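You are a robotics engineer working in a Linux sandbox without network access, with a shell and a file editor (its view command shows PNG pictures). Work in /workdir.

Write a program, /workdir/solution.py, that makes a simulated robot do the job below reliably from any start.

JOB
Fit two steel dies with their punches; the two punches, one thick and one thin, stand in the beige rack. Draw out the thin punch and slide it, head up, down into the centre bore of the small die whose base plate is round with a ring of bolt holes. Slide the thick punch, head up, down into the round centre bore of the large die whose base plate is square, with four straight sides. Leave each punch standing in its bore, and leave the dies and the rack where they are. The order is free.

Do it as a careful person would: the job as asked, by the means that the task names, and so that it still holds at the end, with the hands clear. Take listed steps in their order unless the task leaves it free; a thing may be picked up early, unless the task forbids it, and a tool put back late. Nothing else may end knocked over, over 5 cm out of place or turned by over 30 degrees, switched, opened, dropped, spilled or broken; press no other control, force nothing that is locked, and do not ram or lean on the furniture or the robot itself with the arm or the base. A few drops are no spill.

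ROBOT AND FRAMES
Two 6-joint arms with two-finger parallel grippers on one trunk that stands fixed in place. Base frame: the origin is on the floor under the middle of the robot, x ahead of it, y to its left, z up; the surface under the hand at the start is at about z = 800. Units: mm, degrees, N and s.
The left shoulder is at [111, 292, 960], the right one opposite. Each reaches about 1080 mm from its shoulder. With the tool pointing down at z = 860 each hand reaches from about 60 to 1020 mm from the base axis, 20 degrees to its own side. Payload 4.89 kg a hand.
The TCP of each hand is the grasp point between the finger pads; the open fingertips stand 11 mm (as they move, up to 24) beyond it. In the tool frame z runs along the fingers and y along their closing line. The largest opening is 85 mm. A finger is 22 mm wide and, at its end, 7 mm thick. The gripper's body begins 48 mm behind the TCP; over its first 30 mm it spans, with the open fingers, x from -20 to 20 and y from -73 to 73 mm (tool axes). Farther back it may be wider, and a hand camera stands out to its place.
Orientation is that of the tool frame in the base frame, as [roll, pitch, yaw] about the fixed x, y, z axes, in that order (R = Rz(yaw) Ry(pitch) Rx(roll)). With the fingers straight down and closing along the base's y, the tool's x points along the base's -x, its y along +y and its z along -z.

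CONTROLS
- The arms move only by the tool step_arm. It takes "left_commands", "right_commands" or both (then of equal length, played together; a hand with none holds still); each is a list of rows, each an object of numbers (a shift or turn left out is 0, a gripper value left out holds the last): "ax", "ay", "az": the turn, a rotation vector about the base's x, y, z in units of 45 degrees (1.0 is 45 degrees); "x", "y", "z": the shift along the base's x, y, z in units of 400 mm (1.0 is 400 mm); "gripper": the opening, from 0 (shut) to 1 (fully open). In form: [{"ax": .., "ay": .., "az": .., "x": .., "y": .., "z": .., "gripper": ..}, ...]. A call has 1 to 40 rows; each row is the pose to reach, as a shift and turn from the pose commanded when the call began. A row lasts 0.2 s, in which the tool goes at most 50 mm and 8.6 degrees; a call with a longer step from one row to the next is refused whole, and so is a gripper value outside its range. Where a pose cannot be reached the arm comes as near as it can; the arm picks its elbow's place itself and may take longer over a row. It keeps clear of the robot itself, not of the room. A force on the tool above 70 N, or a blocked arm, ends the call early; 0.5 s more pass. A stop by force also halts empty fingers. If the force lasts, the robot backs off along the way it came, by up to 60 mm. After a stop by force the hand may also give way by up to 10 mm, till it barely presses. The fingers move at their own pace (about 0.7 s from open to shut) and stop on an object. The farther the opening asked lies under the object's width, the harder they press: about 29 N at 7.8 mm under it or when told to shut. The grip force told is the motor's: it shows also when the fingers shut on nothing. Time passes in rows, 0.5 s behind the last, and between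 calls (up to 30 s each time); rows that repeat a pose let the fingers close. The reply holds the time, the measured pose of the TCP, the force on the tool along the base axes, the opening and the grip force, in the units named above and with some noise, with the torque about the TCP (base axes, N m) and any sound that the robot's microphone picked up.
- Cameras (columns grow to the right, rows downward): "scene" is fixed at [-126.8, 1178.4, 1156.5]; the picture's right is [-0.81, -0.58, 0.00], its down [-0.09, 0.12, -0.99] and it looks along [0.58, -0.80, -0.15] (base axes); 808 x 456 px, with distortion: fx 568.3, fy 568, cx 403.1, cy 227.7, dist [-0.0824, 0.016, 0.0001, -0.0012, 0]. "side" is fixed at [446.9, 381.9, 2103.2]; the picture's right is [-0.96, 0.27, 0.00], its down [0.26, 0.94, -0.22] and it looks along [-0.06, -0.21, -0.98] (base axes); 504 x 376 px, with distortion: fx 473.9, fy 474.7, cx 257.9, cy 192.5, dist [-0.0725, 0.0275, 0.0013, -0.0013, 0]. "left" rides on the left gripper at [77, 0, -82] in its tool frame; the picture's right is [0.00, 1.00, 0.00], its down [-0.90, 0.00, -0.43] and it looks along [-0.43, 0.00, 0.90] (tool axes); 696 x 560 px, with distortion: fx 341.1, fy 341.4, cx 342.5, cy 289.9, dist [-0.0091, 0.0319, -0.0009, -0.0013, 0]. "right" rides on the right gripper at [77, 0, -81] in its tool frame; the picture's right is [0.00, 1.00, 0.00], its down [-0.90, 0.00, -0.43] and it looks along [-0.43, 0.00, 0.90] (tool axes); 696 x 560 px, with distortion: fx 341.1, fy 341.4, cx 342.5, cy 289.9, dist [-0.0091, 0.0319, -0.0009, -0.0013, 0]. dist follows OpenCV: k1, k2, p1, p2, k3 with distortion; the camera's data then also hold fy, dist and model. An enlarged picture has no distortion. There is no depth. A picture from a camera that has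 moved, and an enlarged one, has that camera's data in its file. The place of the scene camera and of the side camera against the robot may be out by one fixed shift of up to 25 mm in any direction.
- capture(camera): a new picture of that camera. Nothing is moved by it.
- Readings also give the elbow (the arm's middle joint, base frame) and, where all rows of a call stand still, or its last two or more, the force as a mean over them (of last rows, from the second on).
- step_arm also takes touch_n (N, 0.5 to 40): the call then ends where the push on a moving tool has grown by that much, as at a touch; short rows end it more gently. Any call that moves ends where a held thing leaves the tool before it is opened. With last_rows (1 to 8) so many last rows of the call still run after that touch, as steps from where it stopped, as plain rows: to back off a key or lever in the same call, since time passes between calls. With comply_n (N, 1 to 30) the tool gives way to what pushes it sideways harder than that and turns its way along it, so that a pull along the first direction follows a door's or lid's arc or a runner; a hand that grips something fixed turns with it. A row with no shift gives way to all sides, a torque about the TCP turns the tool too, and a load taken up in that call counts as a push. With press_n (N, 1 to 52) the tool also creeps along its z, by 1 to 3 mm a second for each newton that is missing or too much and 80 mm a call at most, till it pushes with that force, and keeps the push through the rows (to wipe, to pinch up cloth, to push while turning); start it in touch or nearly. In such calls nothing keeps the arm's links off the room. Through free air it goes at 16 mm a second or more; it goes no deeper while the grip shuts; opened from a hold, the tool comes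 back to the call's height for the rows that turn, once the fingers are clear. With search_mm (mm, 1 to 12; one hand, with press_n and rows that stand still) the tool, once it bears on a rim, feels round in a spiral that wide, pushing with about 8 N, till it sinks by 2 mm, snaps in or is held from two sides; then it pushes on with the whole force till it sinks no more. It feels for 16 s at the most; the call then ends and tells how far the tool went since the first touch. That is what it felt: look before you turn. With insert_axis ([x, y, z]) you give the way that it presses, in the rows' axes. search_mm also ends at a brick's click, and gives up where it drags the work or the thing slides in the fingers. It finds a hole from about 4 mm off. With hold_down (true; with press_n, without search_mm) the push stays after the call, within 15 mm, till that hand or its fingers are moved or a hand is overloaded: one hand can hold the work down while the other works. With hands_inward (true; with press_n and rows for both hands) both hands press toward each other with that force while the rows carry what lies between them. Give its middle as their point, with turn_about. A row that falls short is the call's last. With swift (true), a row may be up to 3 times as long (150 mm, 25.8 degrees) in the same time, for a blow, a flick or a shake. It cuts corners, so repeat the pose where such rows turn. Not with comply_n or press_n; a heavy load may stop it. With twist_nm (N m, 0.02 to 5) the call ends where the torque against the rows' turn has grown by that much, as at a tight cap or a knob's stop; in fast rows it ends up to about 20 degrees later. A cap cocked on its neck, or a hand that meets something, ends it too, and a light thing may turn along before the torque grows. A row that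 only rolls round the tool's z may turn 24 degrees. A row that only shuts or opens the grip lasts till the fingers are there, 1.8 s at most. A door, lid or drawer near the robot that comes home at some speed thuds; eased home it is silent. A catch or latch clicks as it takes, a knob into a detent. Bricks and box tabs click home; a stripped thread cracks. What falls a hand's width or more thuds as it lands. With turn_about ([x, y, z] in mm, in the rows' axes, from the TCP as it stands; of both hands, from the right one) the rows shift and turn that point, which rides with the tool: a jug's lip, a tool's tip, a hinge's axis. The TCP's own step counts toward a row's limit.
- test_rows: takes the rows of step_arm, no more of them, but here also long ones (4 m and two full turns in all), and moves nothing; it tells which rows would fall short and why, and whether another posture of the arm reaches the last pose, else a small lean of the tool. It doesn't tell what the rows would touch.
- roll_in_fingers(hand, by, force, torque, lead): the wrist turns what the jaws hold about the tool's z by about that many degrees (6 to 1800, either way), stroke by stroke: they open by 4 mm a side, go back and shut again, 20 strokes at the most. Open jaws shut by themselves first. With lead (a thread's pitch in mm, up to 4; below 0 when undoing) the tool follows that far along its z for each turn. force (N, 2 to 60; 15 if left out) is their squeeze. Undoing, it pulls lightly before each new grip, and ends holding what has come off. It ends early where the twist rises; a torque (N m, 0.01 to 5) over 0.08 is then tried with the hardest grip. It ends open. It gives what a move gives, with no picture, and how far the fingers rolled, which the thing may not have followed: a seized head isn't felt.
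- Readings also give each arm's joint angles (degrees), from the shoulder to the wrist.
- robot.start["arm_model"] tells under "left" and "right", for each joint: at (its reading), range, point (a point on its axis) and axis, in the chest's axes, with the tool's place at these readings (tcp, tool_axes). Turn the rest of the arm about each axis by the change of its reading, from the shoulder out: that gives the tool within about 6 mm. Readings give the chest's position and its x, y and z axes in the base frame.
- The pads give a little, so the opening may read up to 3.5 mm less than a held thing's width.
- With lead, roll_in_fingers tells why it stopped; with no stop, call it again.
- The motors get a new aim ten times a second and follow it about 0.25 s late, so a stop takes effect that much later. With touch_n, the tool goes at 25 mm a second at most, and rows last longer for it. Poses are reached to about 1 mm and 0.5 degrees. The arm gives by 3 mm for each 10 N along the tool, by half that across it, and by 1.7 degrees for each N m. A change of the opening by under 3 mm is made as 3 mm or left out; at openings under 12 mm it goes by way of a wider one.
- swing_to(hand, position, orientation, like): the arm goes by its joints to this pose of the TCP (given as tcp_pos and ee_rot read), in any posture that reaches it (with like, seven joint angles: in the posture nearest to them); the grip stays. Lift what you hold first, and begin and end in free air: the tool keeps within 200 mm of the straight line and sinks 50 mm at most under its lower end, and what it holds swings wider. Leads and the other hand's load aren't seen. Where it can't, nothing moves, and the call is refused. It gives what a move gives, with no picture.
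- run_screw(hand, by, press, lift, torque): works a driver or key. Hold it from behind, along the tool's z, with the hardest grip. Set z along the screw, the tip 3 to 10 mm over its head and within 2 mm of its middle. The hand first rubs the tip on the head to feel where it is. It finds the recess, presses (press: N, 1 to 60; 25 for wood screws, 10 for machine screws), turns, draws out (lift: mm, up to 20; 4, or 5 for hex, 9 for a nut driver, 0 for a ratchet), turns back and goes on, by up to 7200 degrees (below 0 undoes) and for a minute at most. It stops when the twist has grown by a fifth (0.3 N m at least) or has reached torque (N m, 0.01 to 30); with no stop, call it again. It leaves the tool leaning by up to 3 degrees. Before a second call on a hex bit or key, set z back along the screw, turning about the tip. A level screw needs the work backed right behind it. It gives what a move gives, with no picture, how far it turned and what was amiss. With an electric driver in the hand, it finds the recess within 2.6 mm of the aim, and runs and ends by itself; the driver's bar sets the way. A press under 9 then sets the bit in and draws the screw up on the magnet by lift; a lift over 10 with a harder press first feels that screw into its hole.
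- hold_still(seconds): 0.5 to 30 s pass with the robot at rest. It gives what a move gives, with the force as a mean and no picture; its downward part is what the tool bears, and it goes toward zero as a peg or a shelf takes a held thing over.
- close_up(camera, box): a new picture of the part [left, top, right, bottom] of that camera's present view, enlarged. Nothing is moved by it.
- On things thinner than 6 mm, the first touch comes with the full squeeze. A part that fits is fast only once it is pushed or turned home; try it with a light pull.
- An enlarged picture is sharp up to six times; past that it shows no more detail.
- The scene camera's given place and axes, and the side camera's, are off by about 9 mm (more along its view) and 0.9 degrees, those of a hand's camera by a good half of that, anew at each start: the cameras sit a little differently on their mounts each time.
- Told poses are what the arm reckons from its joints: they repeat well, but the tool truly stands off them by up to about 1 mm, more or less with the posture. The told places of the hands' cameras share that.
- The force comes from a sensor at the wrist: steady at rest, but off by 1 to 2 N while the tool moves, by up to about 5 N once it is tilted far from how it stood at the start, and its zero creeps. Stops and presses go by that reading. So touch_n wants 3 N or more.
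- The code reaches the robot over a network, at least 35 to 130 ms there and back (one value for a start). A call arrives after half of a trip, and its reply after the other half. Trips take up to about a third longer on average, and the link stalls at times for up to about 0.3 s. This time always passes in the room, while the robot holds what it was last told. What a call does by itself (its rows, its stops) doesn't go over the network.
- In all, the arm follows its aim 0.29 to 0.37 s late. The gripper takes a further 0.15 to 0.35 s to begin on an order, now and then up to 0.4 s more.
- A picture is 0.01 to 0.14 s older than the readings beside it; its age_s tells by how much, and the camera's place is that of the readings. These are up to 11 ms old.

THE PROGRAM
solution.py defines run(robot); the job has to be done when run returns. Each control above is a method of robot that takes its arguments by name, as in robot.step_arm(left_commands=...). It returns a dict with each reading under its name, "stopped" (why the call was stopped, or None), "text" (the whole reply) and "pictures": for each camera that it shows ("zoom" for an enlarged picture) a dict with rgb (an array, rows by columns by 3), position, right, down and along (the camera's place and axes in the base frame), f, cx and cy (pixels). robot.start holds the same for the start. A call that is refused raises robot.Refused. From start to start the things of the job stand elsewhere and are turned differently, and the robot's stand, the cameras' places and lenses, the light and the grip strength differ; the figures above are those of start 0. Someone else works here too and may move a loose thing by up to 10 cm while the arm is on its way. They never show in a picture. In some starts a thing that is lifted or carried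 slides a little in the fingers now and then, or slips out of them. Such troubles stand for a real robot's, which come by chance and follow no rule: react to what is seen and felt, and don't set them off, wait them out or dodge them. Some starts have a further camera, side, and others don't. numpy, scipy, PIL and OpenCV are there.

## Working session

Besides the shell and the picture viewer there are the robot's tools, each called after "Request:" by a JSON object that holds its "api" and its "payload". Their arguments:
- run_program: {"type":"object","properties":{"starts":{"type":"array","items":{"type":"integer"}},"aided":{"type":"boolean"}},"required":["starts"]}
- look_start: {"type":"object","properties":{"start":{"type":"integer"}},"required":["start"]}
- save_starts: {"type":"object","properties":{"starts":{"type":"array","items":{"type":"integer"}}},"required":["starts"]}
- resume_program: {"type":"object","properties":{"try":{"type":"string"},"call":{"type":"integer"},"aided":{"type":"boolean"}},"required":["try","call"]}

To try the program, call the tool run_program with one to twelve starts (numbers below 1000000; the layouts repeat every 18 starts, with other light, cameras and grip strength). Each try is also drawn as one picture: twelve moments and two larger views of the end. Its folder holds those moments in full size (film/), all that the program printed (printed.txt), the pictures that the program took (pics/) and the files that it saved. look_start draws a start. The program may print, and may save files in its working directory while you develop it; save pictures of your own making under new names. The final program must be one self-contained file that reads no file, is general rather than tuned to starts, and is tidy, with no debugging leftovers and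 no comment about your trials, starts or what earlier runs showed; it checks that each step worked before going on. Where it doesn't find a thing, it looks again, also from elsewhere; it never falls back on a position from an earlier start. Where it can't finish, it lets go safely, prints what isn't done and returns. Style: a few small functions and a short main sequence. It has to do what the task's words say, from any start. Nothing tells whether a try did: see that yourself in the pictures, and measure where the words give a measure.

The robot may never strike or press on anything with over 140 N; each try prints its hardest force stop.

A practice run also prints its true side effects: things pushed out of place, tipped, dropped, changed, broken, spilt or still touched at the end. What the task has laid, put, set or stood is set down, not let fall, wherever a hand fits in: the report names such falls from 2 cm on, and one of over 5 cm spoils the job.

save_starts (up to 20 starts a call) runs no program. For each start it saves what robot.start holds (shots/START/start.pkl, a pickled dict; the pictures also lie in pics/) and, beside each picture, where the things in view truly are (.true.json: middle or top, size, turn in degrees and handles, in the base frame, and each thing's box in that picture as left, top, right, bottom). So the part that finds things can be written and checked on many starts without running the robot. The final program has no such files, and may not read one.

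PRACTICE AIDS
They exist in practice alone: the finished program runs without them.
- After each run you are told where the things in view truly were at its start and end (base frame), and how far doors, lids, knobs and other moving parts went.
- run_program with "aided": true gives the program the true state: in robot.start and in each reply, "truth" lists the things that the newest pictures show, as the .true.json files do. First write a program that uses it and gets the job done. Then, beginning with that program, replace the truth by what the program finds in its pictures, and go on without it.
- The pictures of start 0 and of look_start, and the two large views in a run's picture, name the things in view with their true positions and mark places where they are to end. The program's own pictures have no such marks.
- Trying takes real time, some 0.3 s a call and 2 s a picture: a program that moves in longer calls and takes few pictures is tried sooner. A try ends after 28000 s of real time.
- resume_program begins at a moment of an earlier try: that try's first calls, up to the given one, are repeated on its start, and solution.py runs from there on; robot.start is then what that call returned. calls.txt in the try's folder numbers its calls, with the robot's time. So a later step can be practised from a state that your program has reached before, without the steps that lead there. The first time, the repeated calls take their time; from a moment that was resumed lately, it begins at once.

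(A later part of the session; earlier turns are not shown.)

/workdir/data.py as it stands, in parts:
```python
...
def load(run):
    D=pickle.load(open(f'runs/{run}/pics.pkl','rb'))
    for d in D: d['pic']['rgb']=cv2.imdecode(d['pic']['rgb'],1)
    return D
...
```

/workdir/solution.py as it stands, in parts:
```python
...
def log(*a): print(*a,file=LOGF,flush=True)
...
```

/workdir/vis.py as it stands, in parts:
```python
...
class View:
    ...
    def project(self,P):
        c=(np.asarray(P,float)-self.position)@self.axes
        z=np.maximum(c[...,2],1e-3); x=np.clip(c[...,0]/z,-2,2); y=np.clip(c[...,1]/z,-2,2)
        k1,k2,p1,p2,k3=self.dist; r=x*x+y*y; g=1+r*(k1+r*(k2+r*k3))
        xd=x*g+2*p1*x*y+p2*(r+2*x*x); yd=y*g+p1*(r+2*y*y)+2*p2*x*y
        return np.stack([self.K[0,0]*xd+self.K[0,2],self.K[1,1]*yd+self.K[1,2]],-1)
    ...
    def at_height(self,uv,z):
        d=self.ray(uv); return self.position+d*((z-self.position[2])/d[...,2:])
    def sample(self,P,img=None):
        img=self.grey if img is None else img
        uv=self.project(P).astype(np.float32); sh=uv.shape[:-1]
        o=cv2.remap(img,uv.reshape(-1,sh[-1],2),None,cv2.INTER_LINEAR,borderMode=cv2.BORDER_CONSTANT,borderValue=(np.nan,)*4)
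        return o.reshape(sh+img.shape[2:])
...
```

View /workdir/view/a.png

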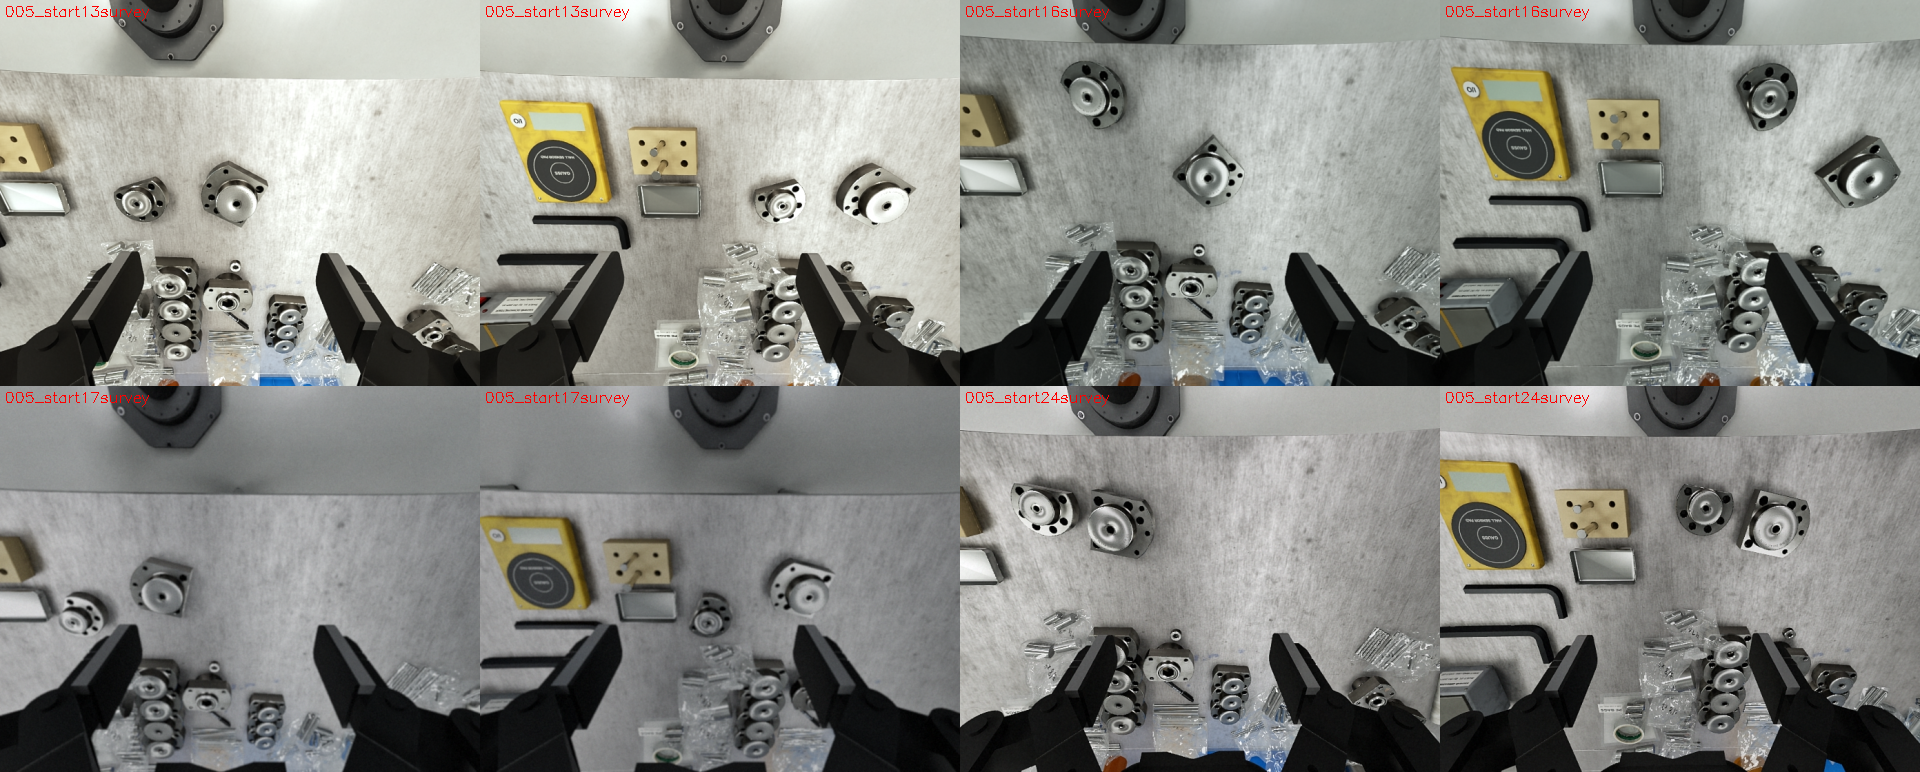

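View /workdir/view/b.png

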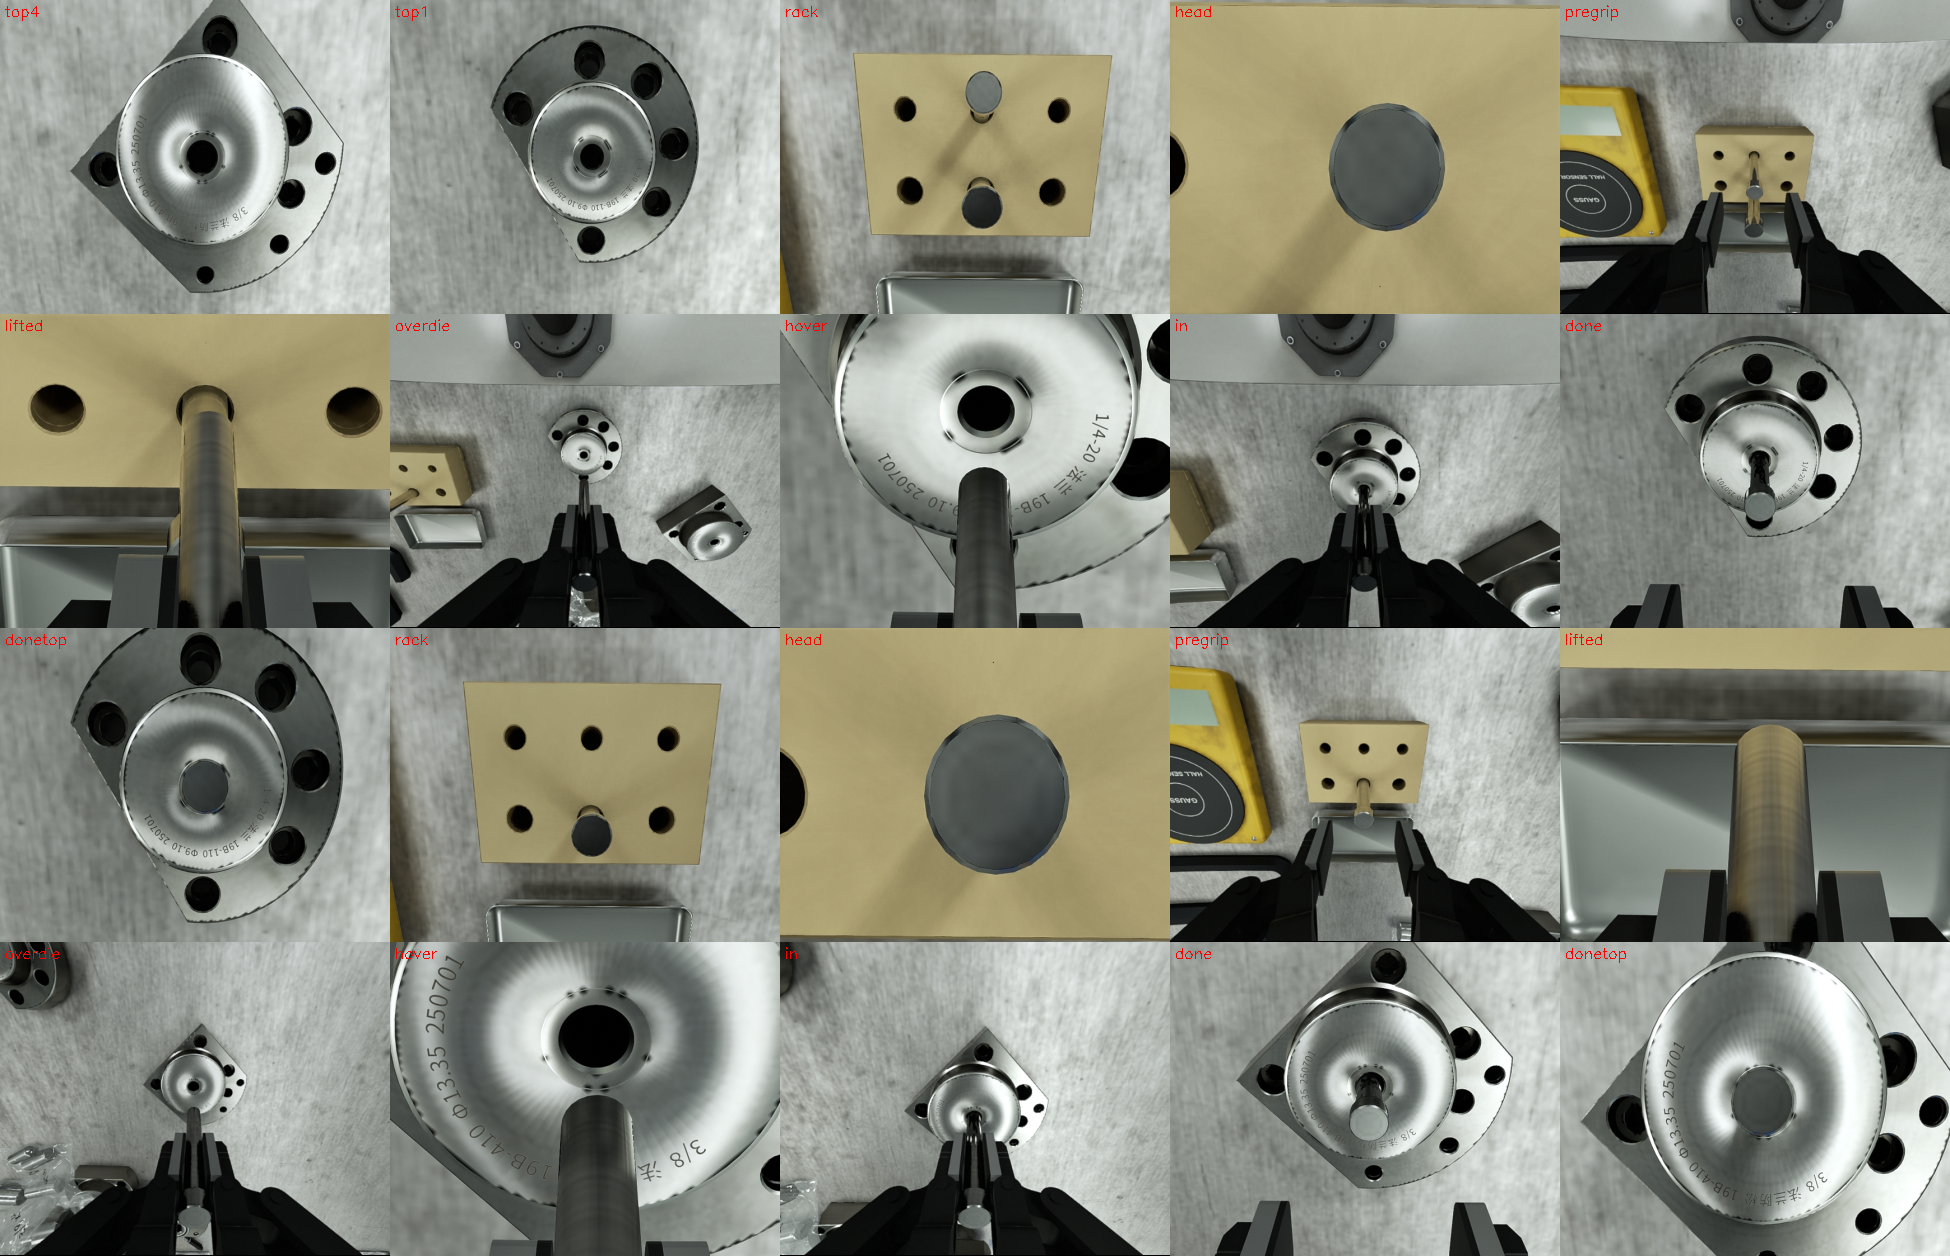

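```bash
cd /workdir; cp solution.py collect5.py; ls runs/004_start3/pics | head -40; cat runs/004_start3/pics/*left.json | head -c 900; echo; python - <<'E'
import pickle
L=pickle.load(open('/workdir/runs/004_start3/log.pkl','rb'))
print(type(L),len(L))
for l in L[:30]: print(type(l), (l[0] if isinstance(l,(tuple,list)) else list(l)[:8]))
E
cat runs/005_start16/log.txt | cut -c1-220
```

```text
000_left.json
000_left.png
000_right.json
000_right.png
000_scene.json
000_scene.png
003_left.json
003_left.png
006_left.json
006_left.png
013_left.json
013_left.png
015_left.json
015_left.png
021_left.json
021_left.png
024_left.json
024_left.png
031_left.json
031_left.png
033_left.json
033_left.png
039_left.json
039_left.png
{"position": [510.4, 327.5, 1188.7], "right": [-0.001, 1.0, -0.0001], "down": [0.9022, 0.0008, 0.4312], "along": [0.4312, 0.0003, -0.9022], "f": 341.1, "cx": 342.5, "cy": 289.9, "fy": 341.4, "dist": [-0.0091, 0.0319, -0.0009, -0.0013, 0], "model": "radial", "age_s": 0.09}{"position": [373.1, 149.8, 1231.8], "right": [-0.0007, 1.0, 0.0002], "down": [0.9021, 0.0005, 0.4315], "along": [0.4315, 0.0005, -0.9021], "f": 341.1, "cx": 342.5, "cy": 289.9, "fy": 341.4, "dist": [-0.0091, 0.0319, -0.0009, -0.0013, 0], "model": "radial", "age_s": 0.096}{"position": [334.6, -129.4, 1081.5], "right": [-0.0027, 1.0, 0.0005], "down": [0.9039, 0.0021, 0.4277], "along": [0.4277, 0.0015, -0.9039], "f": 341.1, "cx": 342.5, "cy": 289.9, "fy": 341.4, "dist": [-0.0091, 0.0319, -0.0009, -0.0013, 0], "model": "radial", "age_s": 0.103}{"position": [335.1, -130.6, 1066.2], "right": [-0.0049, 1.0, 0.0059], "down": [0
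<class 'list'> 9
<class 'dict'> ['tag', 'pic', 'T', 'tcp', 'rot']
<class 'dict'> ['tag', 'pic', 'T', 'tcp', 'rot']
<class 'dict'> ['tag', 'pic', 'T', 'tcp', 'rot']
<class 'dict'> ['tag', 'pic', 'T', 'tcp', 'rot']
<class 'dict'> ['tag', 'pic', 'T', 'tcp', 'rot']
<class 'dict'> ['tag', 'pic', 'T', 'tcp', 'rot']
<class 'dict'> ['tag', 'pic', 'T', 'tcp', 'rot']
<class 'dict'> ['tag', 'pic', 'T', 'tcp', 'rot']
<class 'dict'> ['tag', 'pic', 'T', 'tcp', 'rot']
move right [ 380. -460. 1170.] err [-0.4  1.1 -0.3] [-0.  0. -0.] F [0.2, -0.3, -0.5] w 85.2 0.0 t 2.7 None
move left [ 400.  280. 1170.] err [ 0.   0.  -0.2] [-0.   0.  -0.1] F [0.0, 0.7, -0.3] w 85.2 0.0 t 4.2 None
move left [ 400.  -40. 1170.] err [-0.3  0.1  0. ] [ 0.1 -0.  -0.1] F [-0.9, 0.7, -0.1] w 85.2 0.0 t 6.9 None
move left [544. 298. 986.] err [-0.3  0.1  0. ] [ 0.   0.1 -0.1] F [-0.5, 0.7, -0.1] w 85.2 0.1 t 9.9 None
move left [415. 105. 974.] err [ 0.2 -0.1 -0.5] [ 0.1 -0.  -0.1] F [0.0, 0.3, 0.1] w 85.2 0.1 t 12.2 None
move left [338. 105. 944.] err [ 0.3 -0.3 -0.1] [-0.  -0.1 -0.1] F [0.7, 0.5, 0.2] w 85.2 0.1 t 13.6 None
move left [398. 105. 944.] err [-0.5  0.   0.1] [ 0.1  0.1 -0.1] F [-0.4, 0.6, 0.2] w 85.2 0.0 t 15.1 None
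move left [338. 105. 944.] err [-0.2  0.6  0. ] [0.1 0.1 0.1] F [0.0, -0.1, 0.4] w 85.2 0.1 t 17.9 None
move left [338. 105. 944.] err [-0.3  0.5 -0.1] [-0.   0.1 -0.1] F [0.1, 0.1, 0.1] w 85.2 0.0 t 22.5 None
move left [366.4 105.  952.1] err [ 0.1 -0.1 -0.3] [-0.1  0.1 -0.1] F [-1.0, 0.4, -0.7] w 85.2 0.2 t 25.6 None
move left [291.5 105.  943.7] err [ 0.4  0.  -0.2] [ 0.1 -0.1 -0.1] F [0.3, 0.3, 0.6] w 85.2 0.1 t 28.0 None
move left [338.   58.5 943.7] err [ 0.2  0.7 -0.5] [ 0.2 -0.1  0. ] F [-0.1, 0.5, 0.0] w 85.2 0.1 t 30.0 None
move left [338.  151.5 943.7] err [-0.3  0.   0.1] [ 0.2 -0.1 -0.1] F [-0.1, 0.5, 0.5] w 85.2 0.0 t 32.5 None
move left [338. 165. 964.] err [-0.1 -0.4 -0.2] [ 0.1 -0.   0. ] F [-0.3, -0.2, -0.7] w 85.2 0.1 t 34.3 None
move left [ 338.  105. 1044.] err [-0.1 -0.1 -0.5] [ 0.1 -0.   0. ] F [-0.1, 0.8, -0.2] w 85.2 0.0 t 36.0 None
move left [ 457. -130.  980.] err [-0.1 -0.2 -0.8] [ 0.1 -0.   0. ] F [-0.7, 0.7, 0.1] w 40.0 0.1 t 38.4 None
move left [ 439. -130.  945.] err [-0.1  0.1 -0.2] [ 0.1 -0.   0. ] F [-0.3, 0.5, 0.2] w 40.0 0.1 t 39.6 None
move left [ 362. -130.  935.] err [ 0.4 -0.4 -0.1] [ 0.1 -0.   0. ] F [-0.1, 1.1, 0.4] w 40.0 0.1 t 41.1 None
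move left [ 362. -130.  875.] err [ 0.3 -0.3 -0.2] [ 0.1 -0.   0. ] F [-1.1, 0.2, 0.6] w 40.0 0.1 t 44.5 None
move left [ 362. -130.  875.] err [ 0.3 -0.4 -0.2] [ 0.1 -0.   0. ] F [-1.2, 0.4, 0.6] w 9.2 28.5 t 46.9 None
move left [ 362. -130.  915.] err [-0.2 -0.2  0. ] [ 0.2  0.1 -0. ] F [-0.1, 0.3, -0.9] w 9.2 28.0 t 48.6 None
move left [ 362. -130.  990.] err [-0.2  0.2 -0.7] [ 0.1 -0.   0. ] F [-0.1, 0.5, -0.5] w 9.2 28.0 t 49.9 None
move left [338. 105. 990.] err [-0.3 -0.6 -0.2] [ 0.2  0.1 -0. ] F [-0.2, -0.3, -0.8] w 9.2 28.1 t 52.1 None
move left [338.  105.  946.5] err [ 0.1 -0.4 -0.3] [ 0.1 -0.   0. ] F [-0.1, 0.4, 0.9] w 9.2 28.9 t 53.4 None
move left [338.  105.  919.5] err [-0.1 -0.3 -0.4] [ 0.1  0.1 -0. ] F [0.0, 0.6, -0.8] w 9.2 28.3 t 54.6 None
move left [338.  105.  902.5] err [ 0.4  0.1 -0.5] [ 0.1  0.1 -0. ] F [-0.3, 0.4, -0.2] w 9.2 28.3 t 56.3 None
move left [338. 105. 870.] err [0.2 0.1 1.4] [ 0.1  0.1 -0. ] F [0.0, 0.3, 0.5] w 9.2 28.7 t 58.8 stopped in row 8 (left hand): the force on the tool changed by as much as was asked; the commanded pose now lies on the ro
move left [338.2 105.1 871.4] err [0. 0. 0.] [0. 0. 0.] F [-0.3, 0.5, 0.4] w 40.4 0.1 t 61.0 None
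move left [338. 105. 980.] err [0.1 0.2 0.1] [ 0.1 -0.   0. ] F [-0.4, 0.5, -0.4] w 40.4 0.1 t 62.5 None
move left [415. 105. 945.] err [0.4 0.5 0.2] [ 0.1  0.1 -0. ] F [-0.1, 0.6, 0.8] w 40.4 0.1 t 63.9 None
move left [ 457. -130.  980.] err [-0.4 -0.1  0. ] [ 0.2  0.1 -0. ] F [0.3, 0.8, -0.4] w 40.4 0.1 t 66.2 None
move left [ 475. -130.  945.] err [ 0.   0.  -0.3] [ 0.1  0.1 -0. ] F [-0.4, 0.1, 0.8] w 40.4 0.0 t 67.5 None
move left [ 398. -130.  935.] err [-0.1  0.4  0. ] [ 0.1 -0.   0. ] F [0.3, 0.6, 0.8] w 40.4 0.0 t 68.9 None
move left [ 398. -130.  875.] err [ 0.4  0.2 -0.4] [ 0.1 -0.   0. ] F [-0.2, 0.8, 0.4] w 40.4 0.1 t 72.3 None
move left [ 398. -130.  875.] err [ 0.4  0.2 -0.4] [ 0.1 -0.   0. ] F [-0.3, 0.6, 0.3] w 12.0 28.1 t 74.4 None
move left [ 398. -130.  915.] err [0.3 0.4 0.2] [ 0.1 -0.   0. ] F [-0.3, 0.0, -1.8] w 12.0 28.4 t 76.2 None
move left [ 398. -130.  990.] err [-0.3  0.5 -0.6] [ 0.2  0.1 -0. ] F [0.0, 0.9, -1.1] w 12.0 28.3 t 77.5 None
move left [467. 298. 990.] err [-0.5  0.2  0. ] [ 0.1  0.1 -0. ] F [-0.3, -0.3, -0.8] w 12.0 28.7 t 80.5 None
move left [467.  298.  958.5] err [-0.2  0.   0. ] [ 0.1  0.1 -0. ] F [0.1, 0.5, -0.3] w 12.0 28.4 t 81.8 None
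move left [467.  298.  931.5] err [ 0.1 -0.1 -0.5] [ 0.1  0.1 -0. ] F [-0.4, 0.5, 0.0] w 12.0 28.3 t 83.0 None
move left [467.  298.  914.5] err [0. 0. 0.] [ 0.1  0.1 -0. ] F [0.0, 0.2, -0.9] w 12.0 28.5 t 84.7 None
move left [467. 298. 882.] err [ 0.2  0.  -0.3] [ 0.1  0.1 -0. ] F [-0.5, 0.5, -0.7] w 12.0 28.8 t 87.1 None
move left [467. 298. 882.] err [ 0.2  0.  -0.3] [ 0.1  0.1 -0. ] F [-0.4, 0.2, 0.1] w 40.8 0.2 t 89.3 None
move left [467. 298. 980.] err [0.1 0.1 0. ] [ 0.1  0.1 -0. ] F [0.0, 0.1, -0.2] w 40.8 0.1 t 90.8 None
move left [544. 298. 945.] err [ 0.8 -0.1 -0.5] [ 0.1  0.1 -0. ] F [-0.3, 0.2, 0.3] w 40.4 0.1 t 92.2 None
```

```bash
cd /workdir; cat > dev.py <<'E'
from collections import namedtuple
import cv2, numpy as np
from scipy.optimize import least_squares
from scipy.spatial.transform import Rotation
from vis import View
Die = namedtuple("Die", "name height flange boss bore holes")
ROUND = Die("round die", 44, 24, 27.8, 5.25, [(-35.6,-16.3),(-32.2,21.1),(-11.1,37.8),(18.1,34.8),(35.5,14.4),(32,-22.8)])
SQUARE = Die("square die", 56, 32, 37.8, 6.87, [(-40.9,44.8),(-40.7,22),(-39.7,-28.9),(-20,44),(0.3,58.9),(37.9,-29.9),(39.9,43.1)])
def ring(n):
    a=np.linspace(0,2*np.pi,n,endpoint=False); return np.stack([np.cos(a),np.sin(a),0*a],-1)
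def grid(c,half,step):
    t=np.arange(-half,half+step/2,step); X,Y=np.meshgrid(t,t,indexing='ij'); return np.stack([X,Y,0*X],-1)+c
def darkness(view,points,r,share):
    inner=np.mean([view.sample(points+2.0*u) for u in ring(4)],0)
    around=np.quantile([view.sample(points+r*u) for u in ring(12)],share,axis=0)
    return np.nan_to_num(1-(inner+5)/(around+5)).clip(0,1)
def find_die(view,die,c,half,table=800,all_=False):
    G=grid(np.array([c[0],c[1],table+die.height]),half,1.5)
    dark=darkness(view,G,die.bore+5,0.25)
    peaks=(dark==cv2.dilate(dark,np.ones((9,9))))&(dark>0.3)
    holes=np.array([complex(*h) for h in die.holes])*np.exp(1j*np.radians(np.arange(0,360,2)))[:,None]
    holes=np.stack([holes.real,holes.imag,np.full(holes.shape,die.flange-die.height)],-1)
    out=[]
    for p,d in zip(G[peaks],dark[peaks]):
        H=p+holes
        seen=view.at_height(view.project(H),p[2])
        vis=np.linalg.norm(seen-p,axis=-1)>die.boss+2
        s=(darkness(view,H,9.5,0.5).clip(0,0.7)*vis).sum(1)/vis.sum(1).clip(4)
        out.append((s.max()/0.7*min(d/0.6,1),p,d,s.argmax()*2))
    out.sort(key=lambda o:-o[0])
    return out
E
cat > t5.py <<'E'
from dev import *; from data import *; import time,glob
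def load4(run):
    D=pickle.load(open(f'runs/{run}/log.pkl','rb'))
    fs=sorted(glob.glob(f'runs/{run}/pics/*left.png'))[1:]
    for d,f in zip(D,fs):
        if 'rgb' not in d['pic'] or d['pic']['rgb'] is None or d['pic']['rgb'].ndim!=3: d['pic']['rgb']=cv2.imread(f)[...,::-1]
    return D
def sets():
    for s in range(1,13): yield f'004_{s}',load4(f'004_start{s}')
    for s in (13,16,17,24): yield f'005_{s}',load(f'005_start{s}')
def bores(D):
    T=D[-1]['T']; out={}
    out['round die']=np.array(T['19b-110 die bore']['top'][:2]) if '19b-110 die bore' in T else None
    out['square die']=np.array(T['19b-410 die bore']['top'][:2]) if '19b-410 die bore' in T else None
    return out
if __name__=='__main__':
  for n,D in sets():
    B=bores(D)
    for d in D:
        if d['tag'] not in('survey',): continue
        v=View(d['pic']); line=n
        for die in(ROUND,SQUARE):
            t=time.time();o=find_die(v,die,(500,d['tcp'][1]),400);t=time.time()-t
            b=B[die.name]
            tr=[x for x in o if np.linalg.norm(x[1][:2]-b)<20]; fa=[x for x in o if np.linalg.norm(x[1][:2]-b)>=20]
            line+=f" | {die.name} true {tr[0][0] if tr else -1:.2f} d {tr[0][2] if tr else -1:.2f} false {fa[0][0]:.2f} at {fa[0][1][:2].round()} n {len(o)} {t:.1f}s"
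        print(line)
E
python t5.py
```

```text
004_1 | round die true 1.00 d 0.94 false 0.78 at [522. 270.] n 162 0.5s | square die true 1.00 d 0.95 false 0.85 at [714. 186.] n 173 0.5s
004_2 | round die true 1.00 d 0.96 false 0.74 at [698.  83.] n 128 0.4s | square die true 1.00 d 0.97 false 0.73 at [757. 176.] n 143 0.5s
004_3 | round die true 1.00 d 0.94 false 0.74 at [754. 176.] n 146 0.5s | square die true 0.97 d 0.97 false 0.91 at [802. 224.] n 153 0.5s
004_4 | round die true 1.00 d 0.94 false 0.82 at [758. 256.] n 201 0.5s | square die true 1.00 d 0.95 false 0.78 at [786. 229.] n 208 0.6s
004_5 | round die true 1.00 d 0.97 false 0.73 at [694. 137.] n 145 0.4s | square die true 0.87 d 0.96 false 0.93 at [751. 230.] n 175 0.5s
004_6 | round die true 1.00 d 0.96 false 0.63 at [686.  78.] n 131 0.4s | square die true 0.95 d 0.97 false 0.74 at [744. 172.] n 139 0.5s
004_7 | round die true 1.00 d 0.97 false 0.68 at [487. -22.] n 132 0.4s | square die true 0.98 d 0.96 false 0.86 at [856. 127.] n 147 0.5s
004_8 | round die true 1.00 d 0.89 false 0.68 at [788. 130.] n 154 0.5s | square die true 1.00 d 0.96 false 0.92 at [836. 177.] n 168 0.5s
004_9 | round die true 1.00 d 0.97 false 0.74 at [548. 322.] n 124 0.4s | square die true 0.99 d 0.97 false 0.74 at [900. 124.] n 132 0.4s
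004_10 | round die true 1.00 d 0.97 false 0.73 at [820. 202.] n 131 0.4s | square die true 1.00 d 0.95 false 0.63 at [859. 134.] n 144 0.4s
004_11 | round die true 0.99 d 0.96 false 0.73 at [596. 374.] n 139 0.4s | square die true -1.00 d -1.00 false 0.88 at [589. 366.] n 146 0.5s
004_12 | round die true 1.00 d 0.96 false 0.65 at [811. 173.] n 144 0.4s | square die true 1.00 d 0.96 false 0.70 at [836. 218.] n 158 0.5s
005_13 | round die true 1.00 d 0.95 false 0.80 at [769. 240.] n 136 0.4s | square die true 1.00 d 0.96 false 0.80 at [799. 218.] n 151 0.5s
005_13 | round die true 1.00 d 0.95 false 0.65 at [ 558. -307.] n 121 0.4s | square die true 1.00 d 0.97 false 0.62 at [811. 131.] n 130 0.4s
005_16 | round die true 1.00 d 0.97 false 0.73 at [858. 424.] n 157 0.4s | square die true 1.00 d 0.96 false 0.80 at [841. 135.] n 162 0.4s
005_16 | round die true 0.98 d 0.95 false 0.66 at [478. 313.] n 127 0.4s | square die true 0.75 d 0.95 false 0.63 at [889. 157.] n 141 0.4s
005_17 | round die true 0.95 d 0.57 false 0.61 at [541. 134.] n 98 0.3s | square die true 0.94 d 0.95 false 0.61 at [804. 189.] n 114 0.3s
005_17 | round die true 0.95 d 0.75 false 0.68 at [542. 142.] n 116 0.3s | square die true 1.00 d 0.91 false 0.57 at [896.  94.] n 139 0.4s
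005_24 | round die true 1.00 d 0.97 false 0.76 at [841. 366.] n 180 0.4s | square die true 1.00 d 0.96 false 0.75 at [757.  93.] n 192 0.5s
005_24 | round die true 1.00 d 0.95 false 0.60 at [416. 175.] n 183 0.4s | square die true 1.00 d 0.97 false 0.74 at [792.  95.] n 189 0.5s
```

```bash
cd /workdir; cat > t6.py <<'E'
from t5 import *; from mont import mont
D=load4('004_start11')
for d in D: print(d['tag'],d['tcp'],d['T'].get('19b-410 die bore',{}).get('top'),d['T'].get('square-flanged die',{}).get('centre'))
v=View(D[0]['pic'])
o=find_die(v,SQUARE,(500,150),400)
for x in o[:5]: print(x)
im=bgr(D[0]['pic']['rgb']).copy()
u=v.project([570,360,856]); cv2.circle(im,tuple(map(int,u)),8,(0,0,255),1)
cv2.imwrite('view/a.png',cv2.resize(im,None,fx=2,fy=2))
E
python t6.py
```

```text
survey [449.5, 150.0, 1150.3] [570.0, 360.0, 800.0] [583.0, 366.0, 828.0]
above rack [412.0, -80.2, 999.4] [570.0, 360.0, 800.0] [583.0, 366.0, 828.0]
lifted [411.5, -80.5, 985.1] [570.0, 360.0, 800.0] [583.0, 366.0, 828.0]
above die [401.9, 284.0, 984.8] [570.0, 360.0, 800.0] [583.0, 366.0, 828.0]
done [401.8, 284.0, 999.2] [570.0, 360.0, 800.0] [583.0, 366.0, 828.0]
above rack [448.0, -81.1, 999.7] [570.0, 360.0, 800.0] [583.0, 366.0, 828.0]
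lifted [447.8, -80.8, 985.8] [570.0, 360.0, 800.0] [583.0, 366.0, 828.0]
above die [570.1, 361.0, 985.0] [570.0, 360.0, 800.0] [583.0, 366.0, 828.0]
done [569.8, 359.6, 999.9] [570.0, 360.0, 800.0] [583.0, 366.0, 828.0]
(np.float64(0.8766795907701765), array([589. , 366.5, 856. ]), np.float32(0.95000124), np.int64(294))
(np.float64(0.5546526397977557), array([778. , 258.5, 856. ]), np.float32(0.7934834), np.int64(266))
(np.float64(0.5485468591962542), array([806.5, 224. , 856. ]), np.float32(0.80408764), np.int64(356))
(np.float64(0.541576726096017), array([883. , 207.5, 856. ]), np.float32(0.81769454), np.int64(190))
(np.float64(0.49999999148505075), array([838., 191., 856.]), np.float32(0.91766965), np.int64(268))
```

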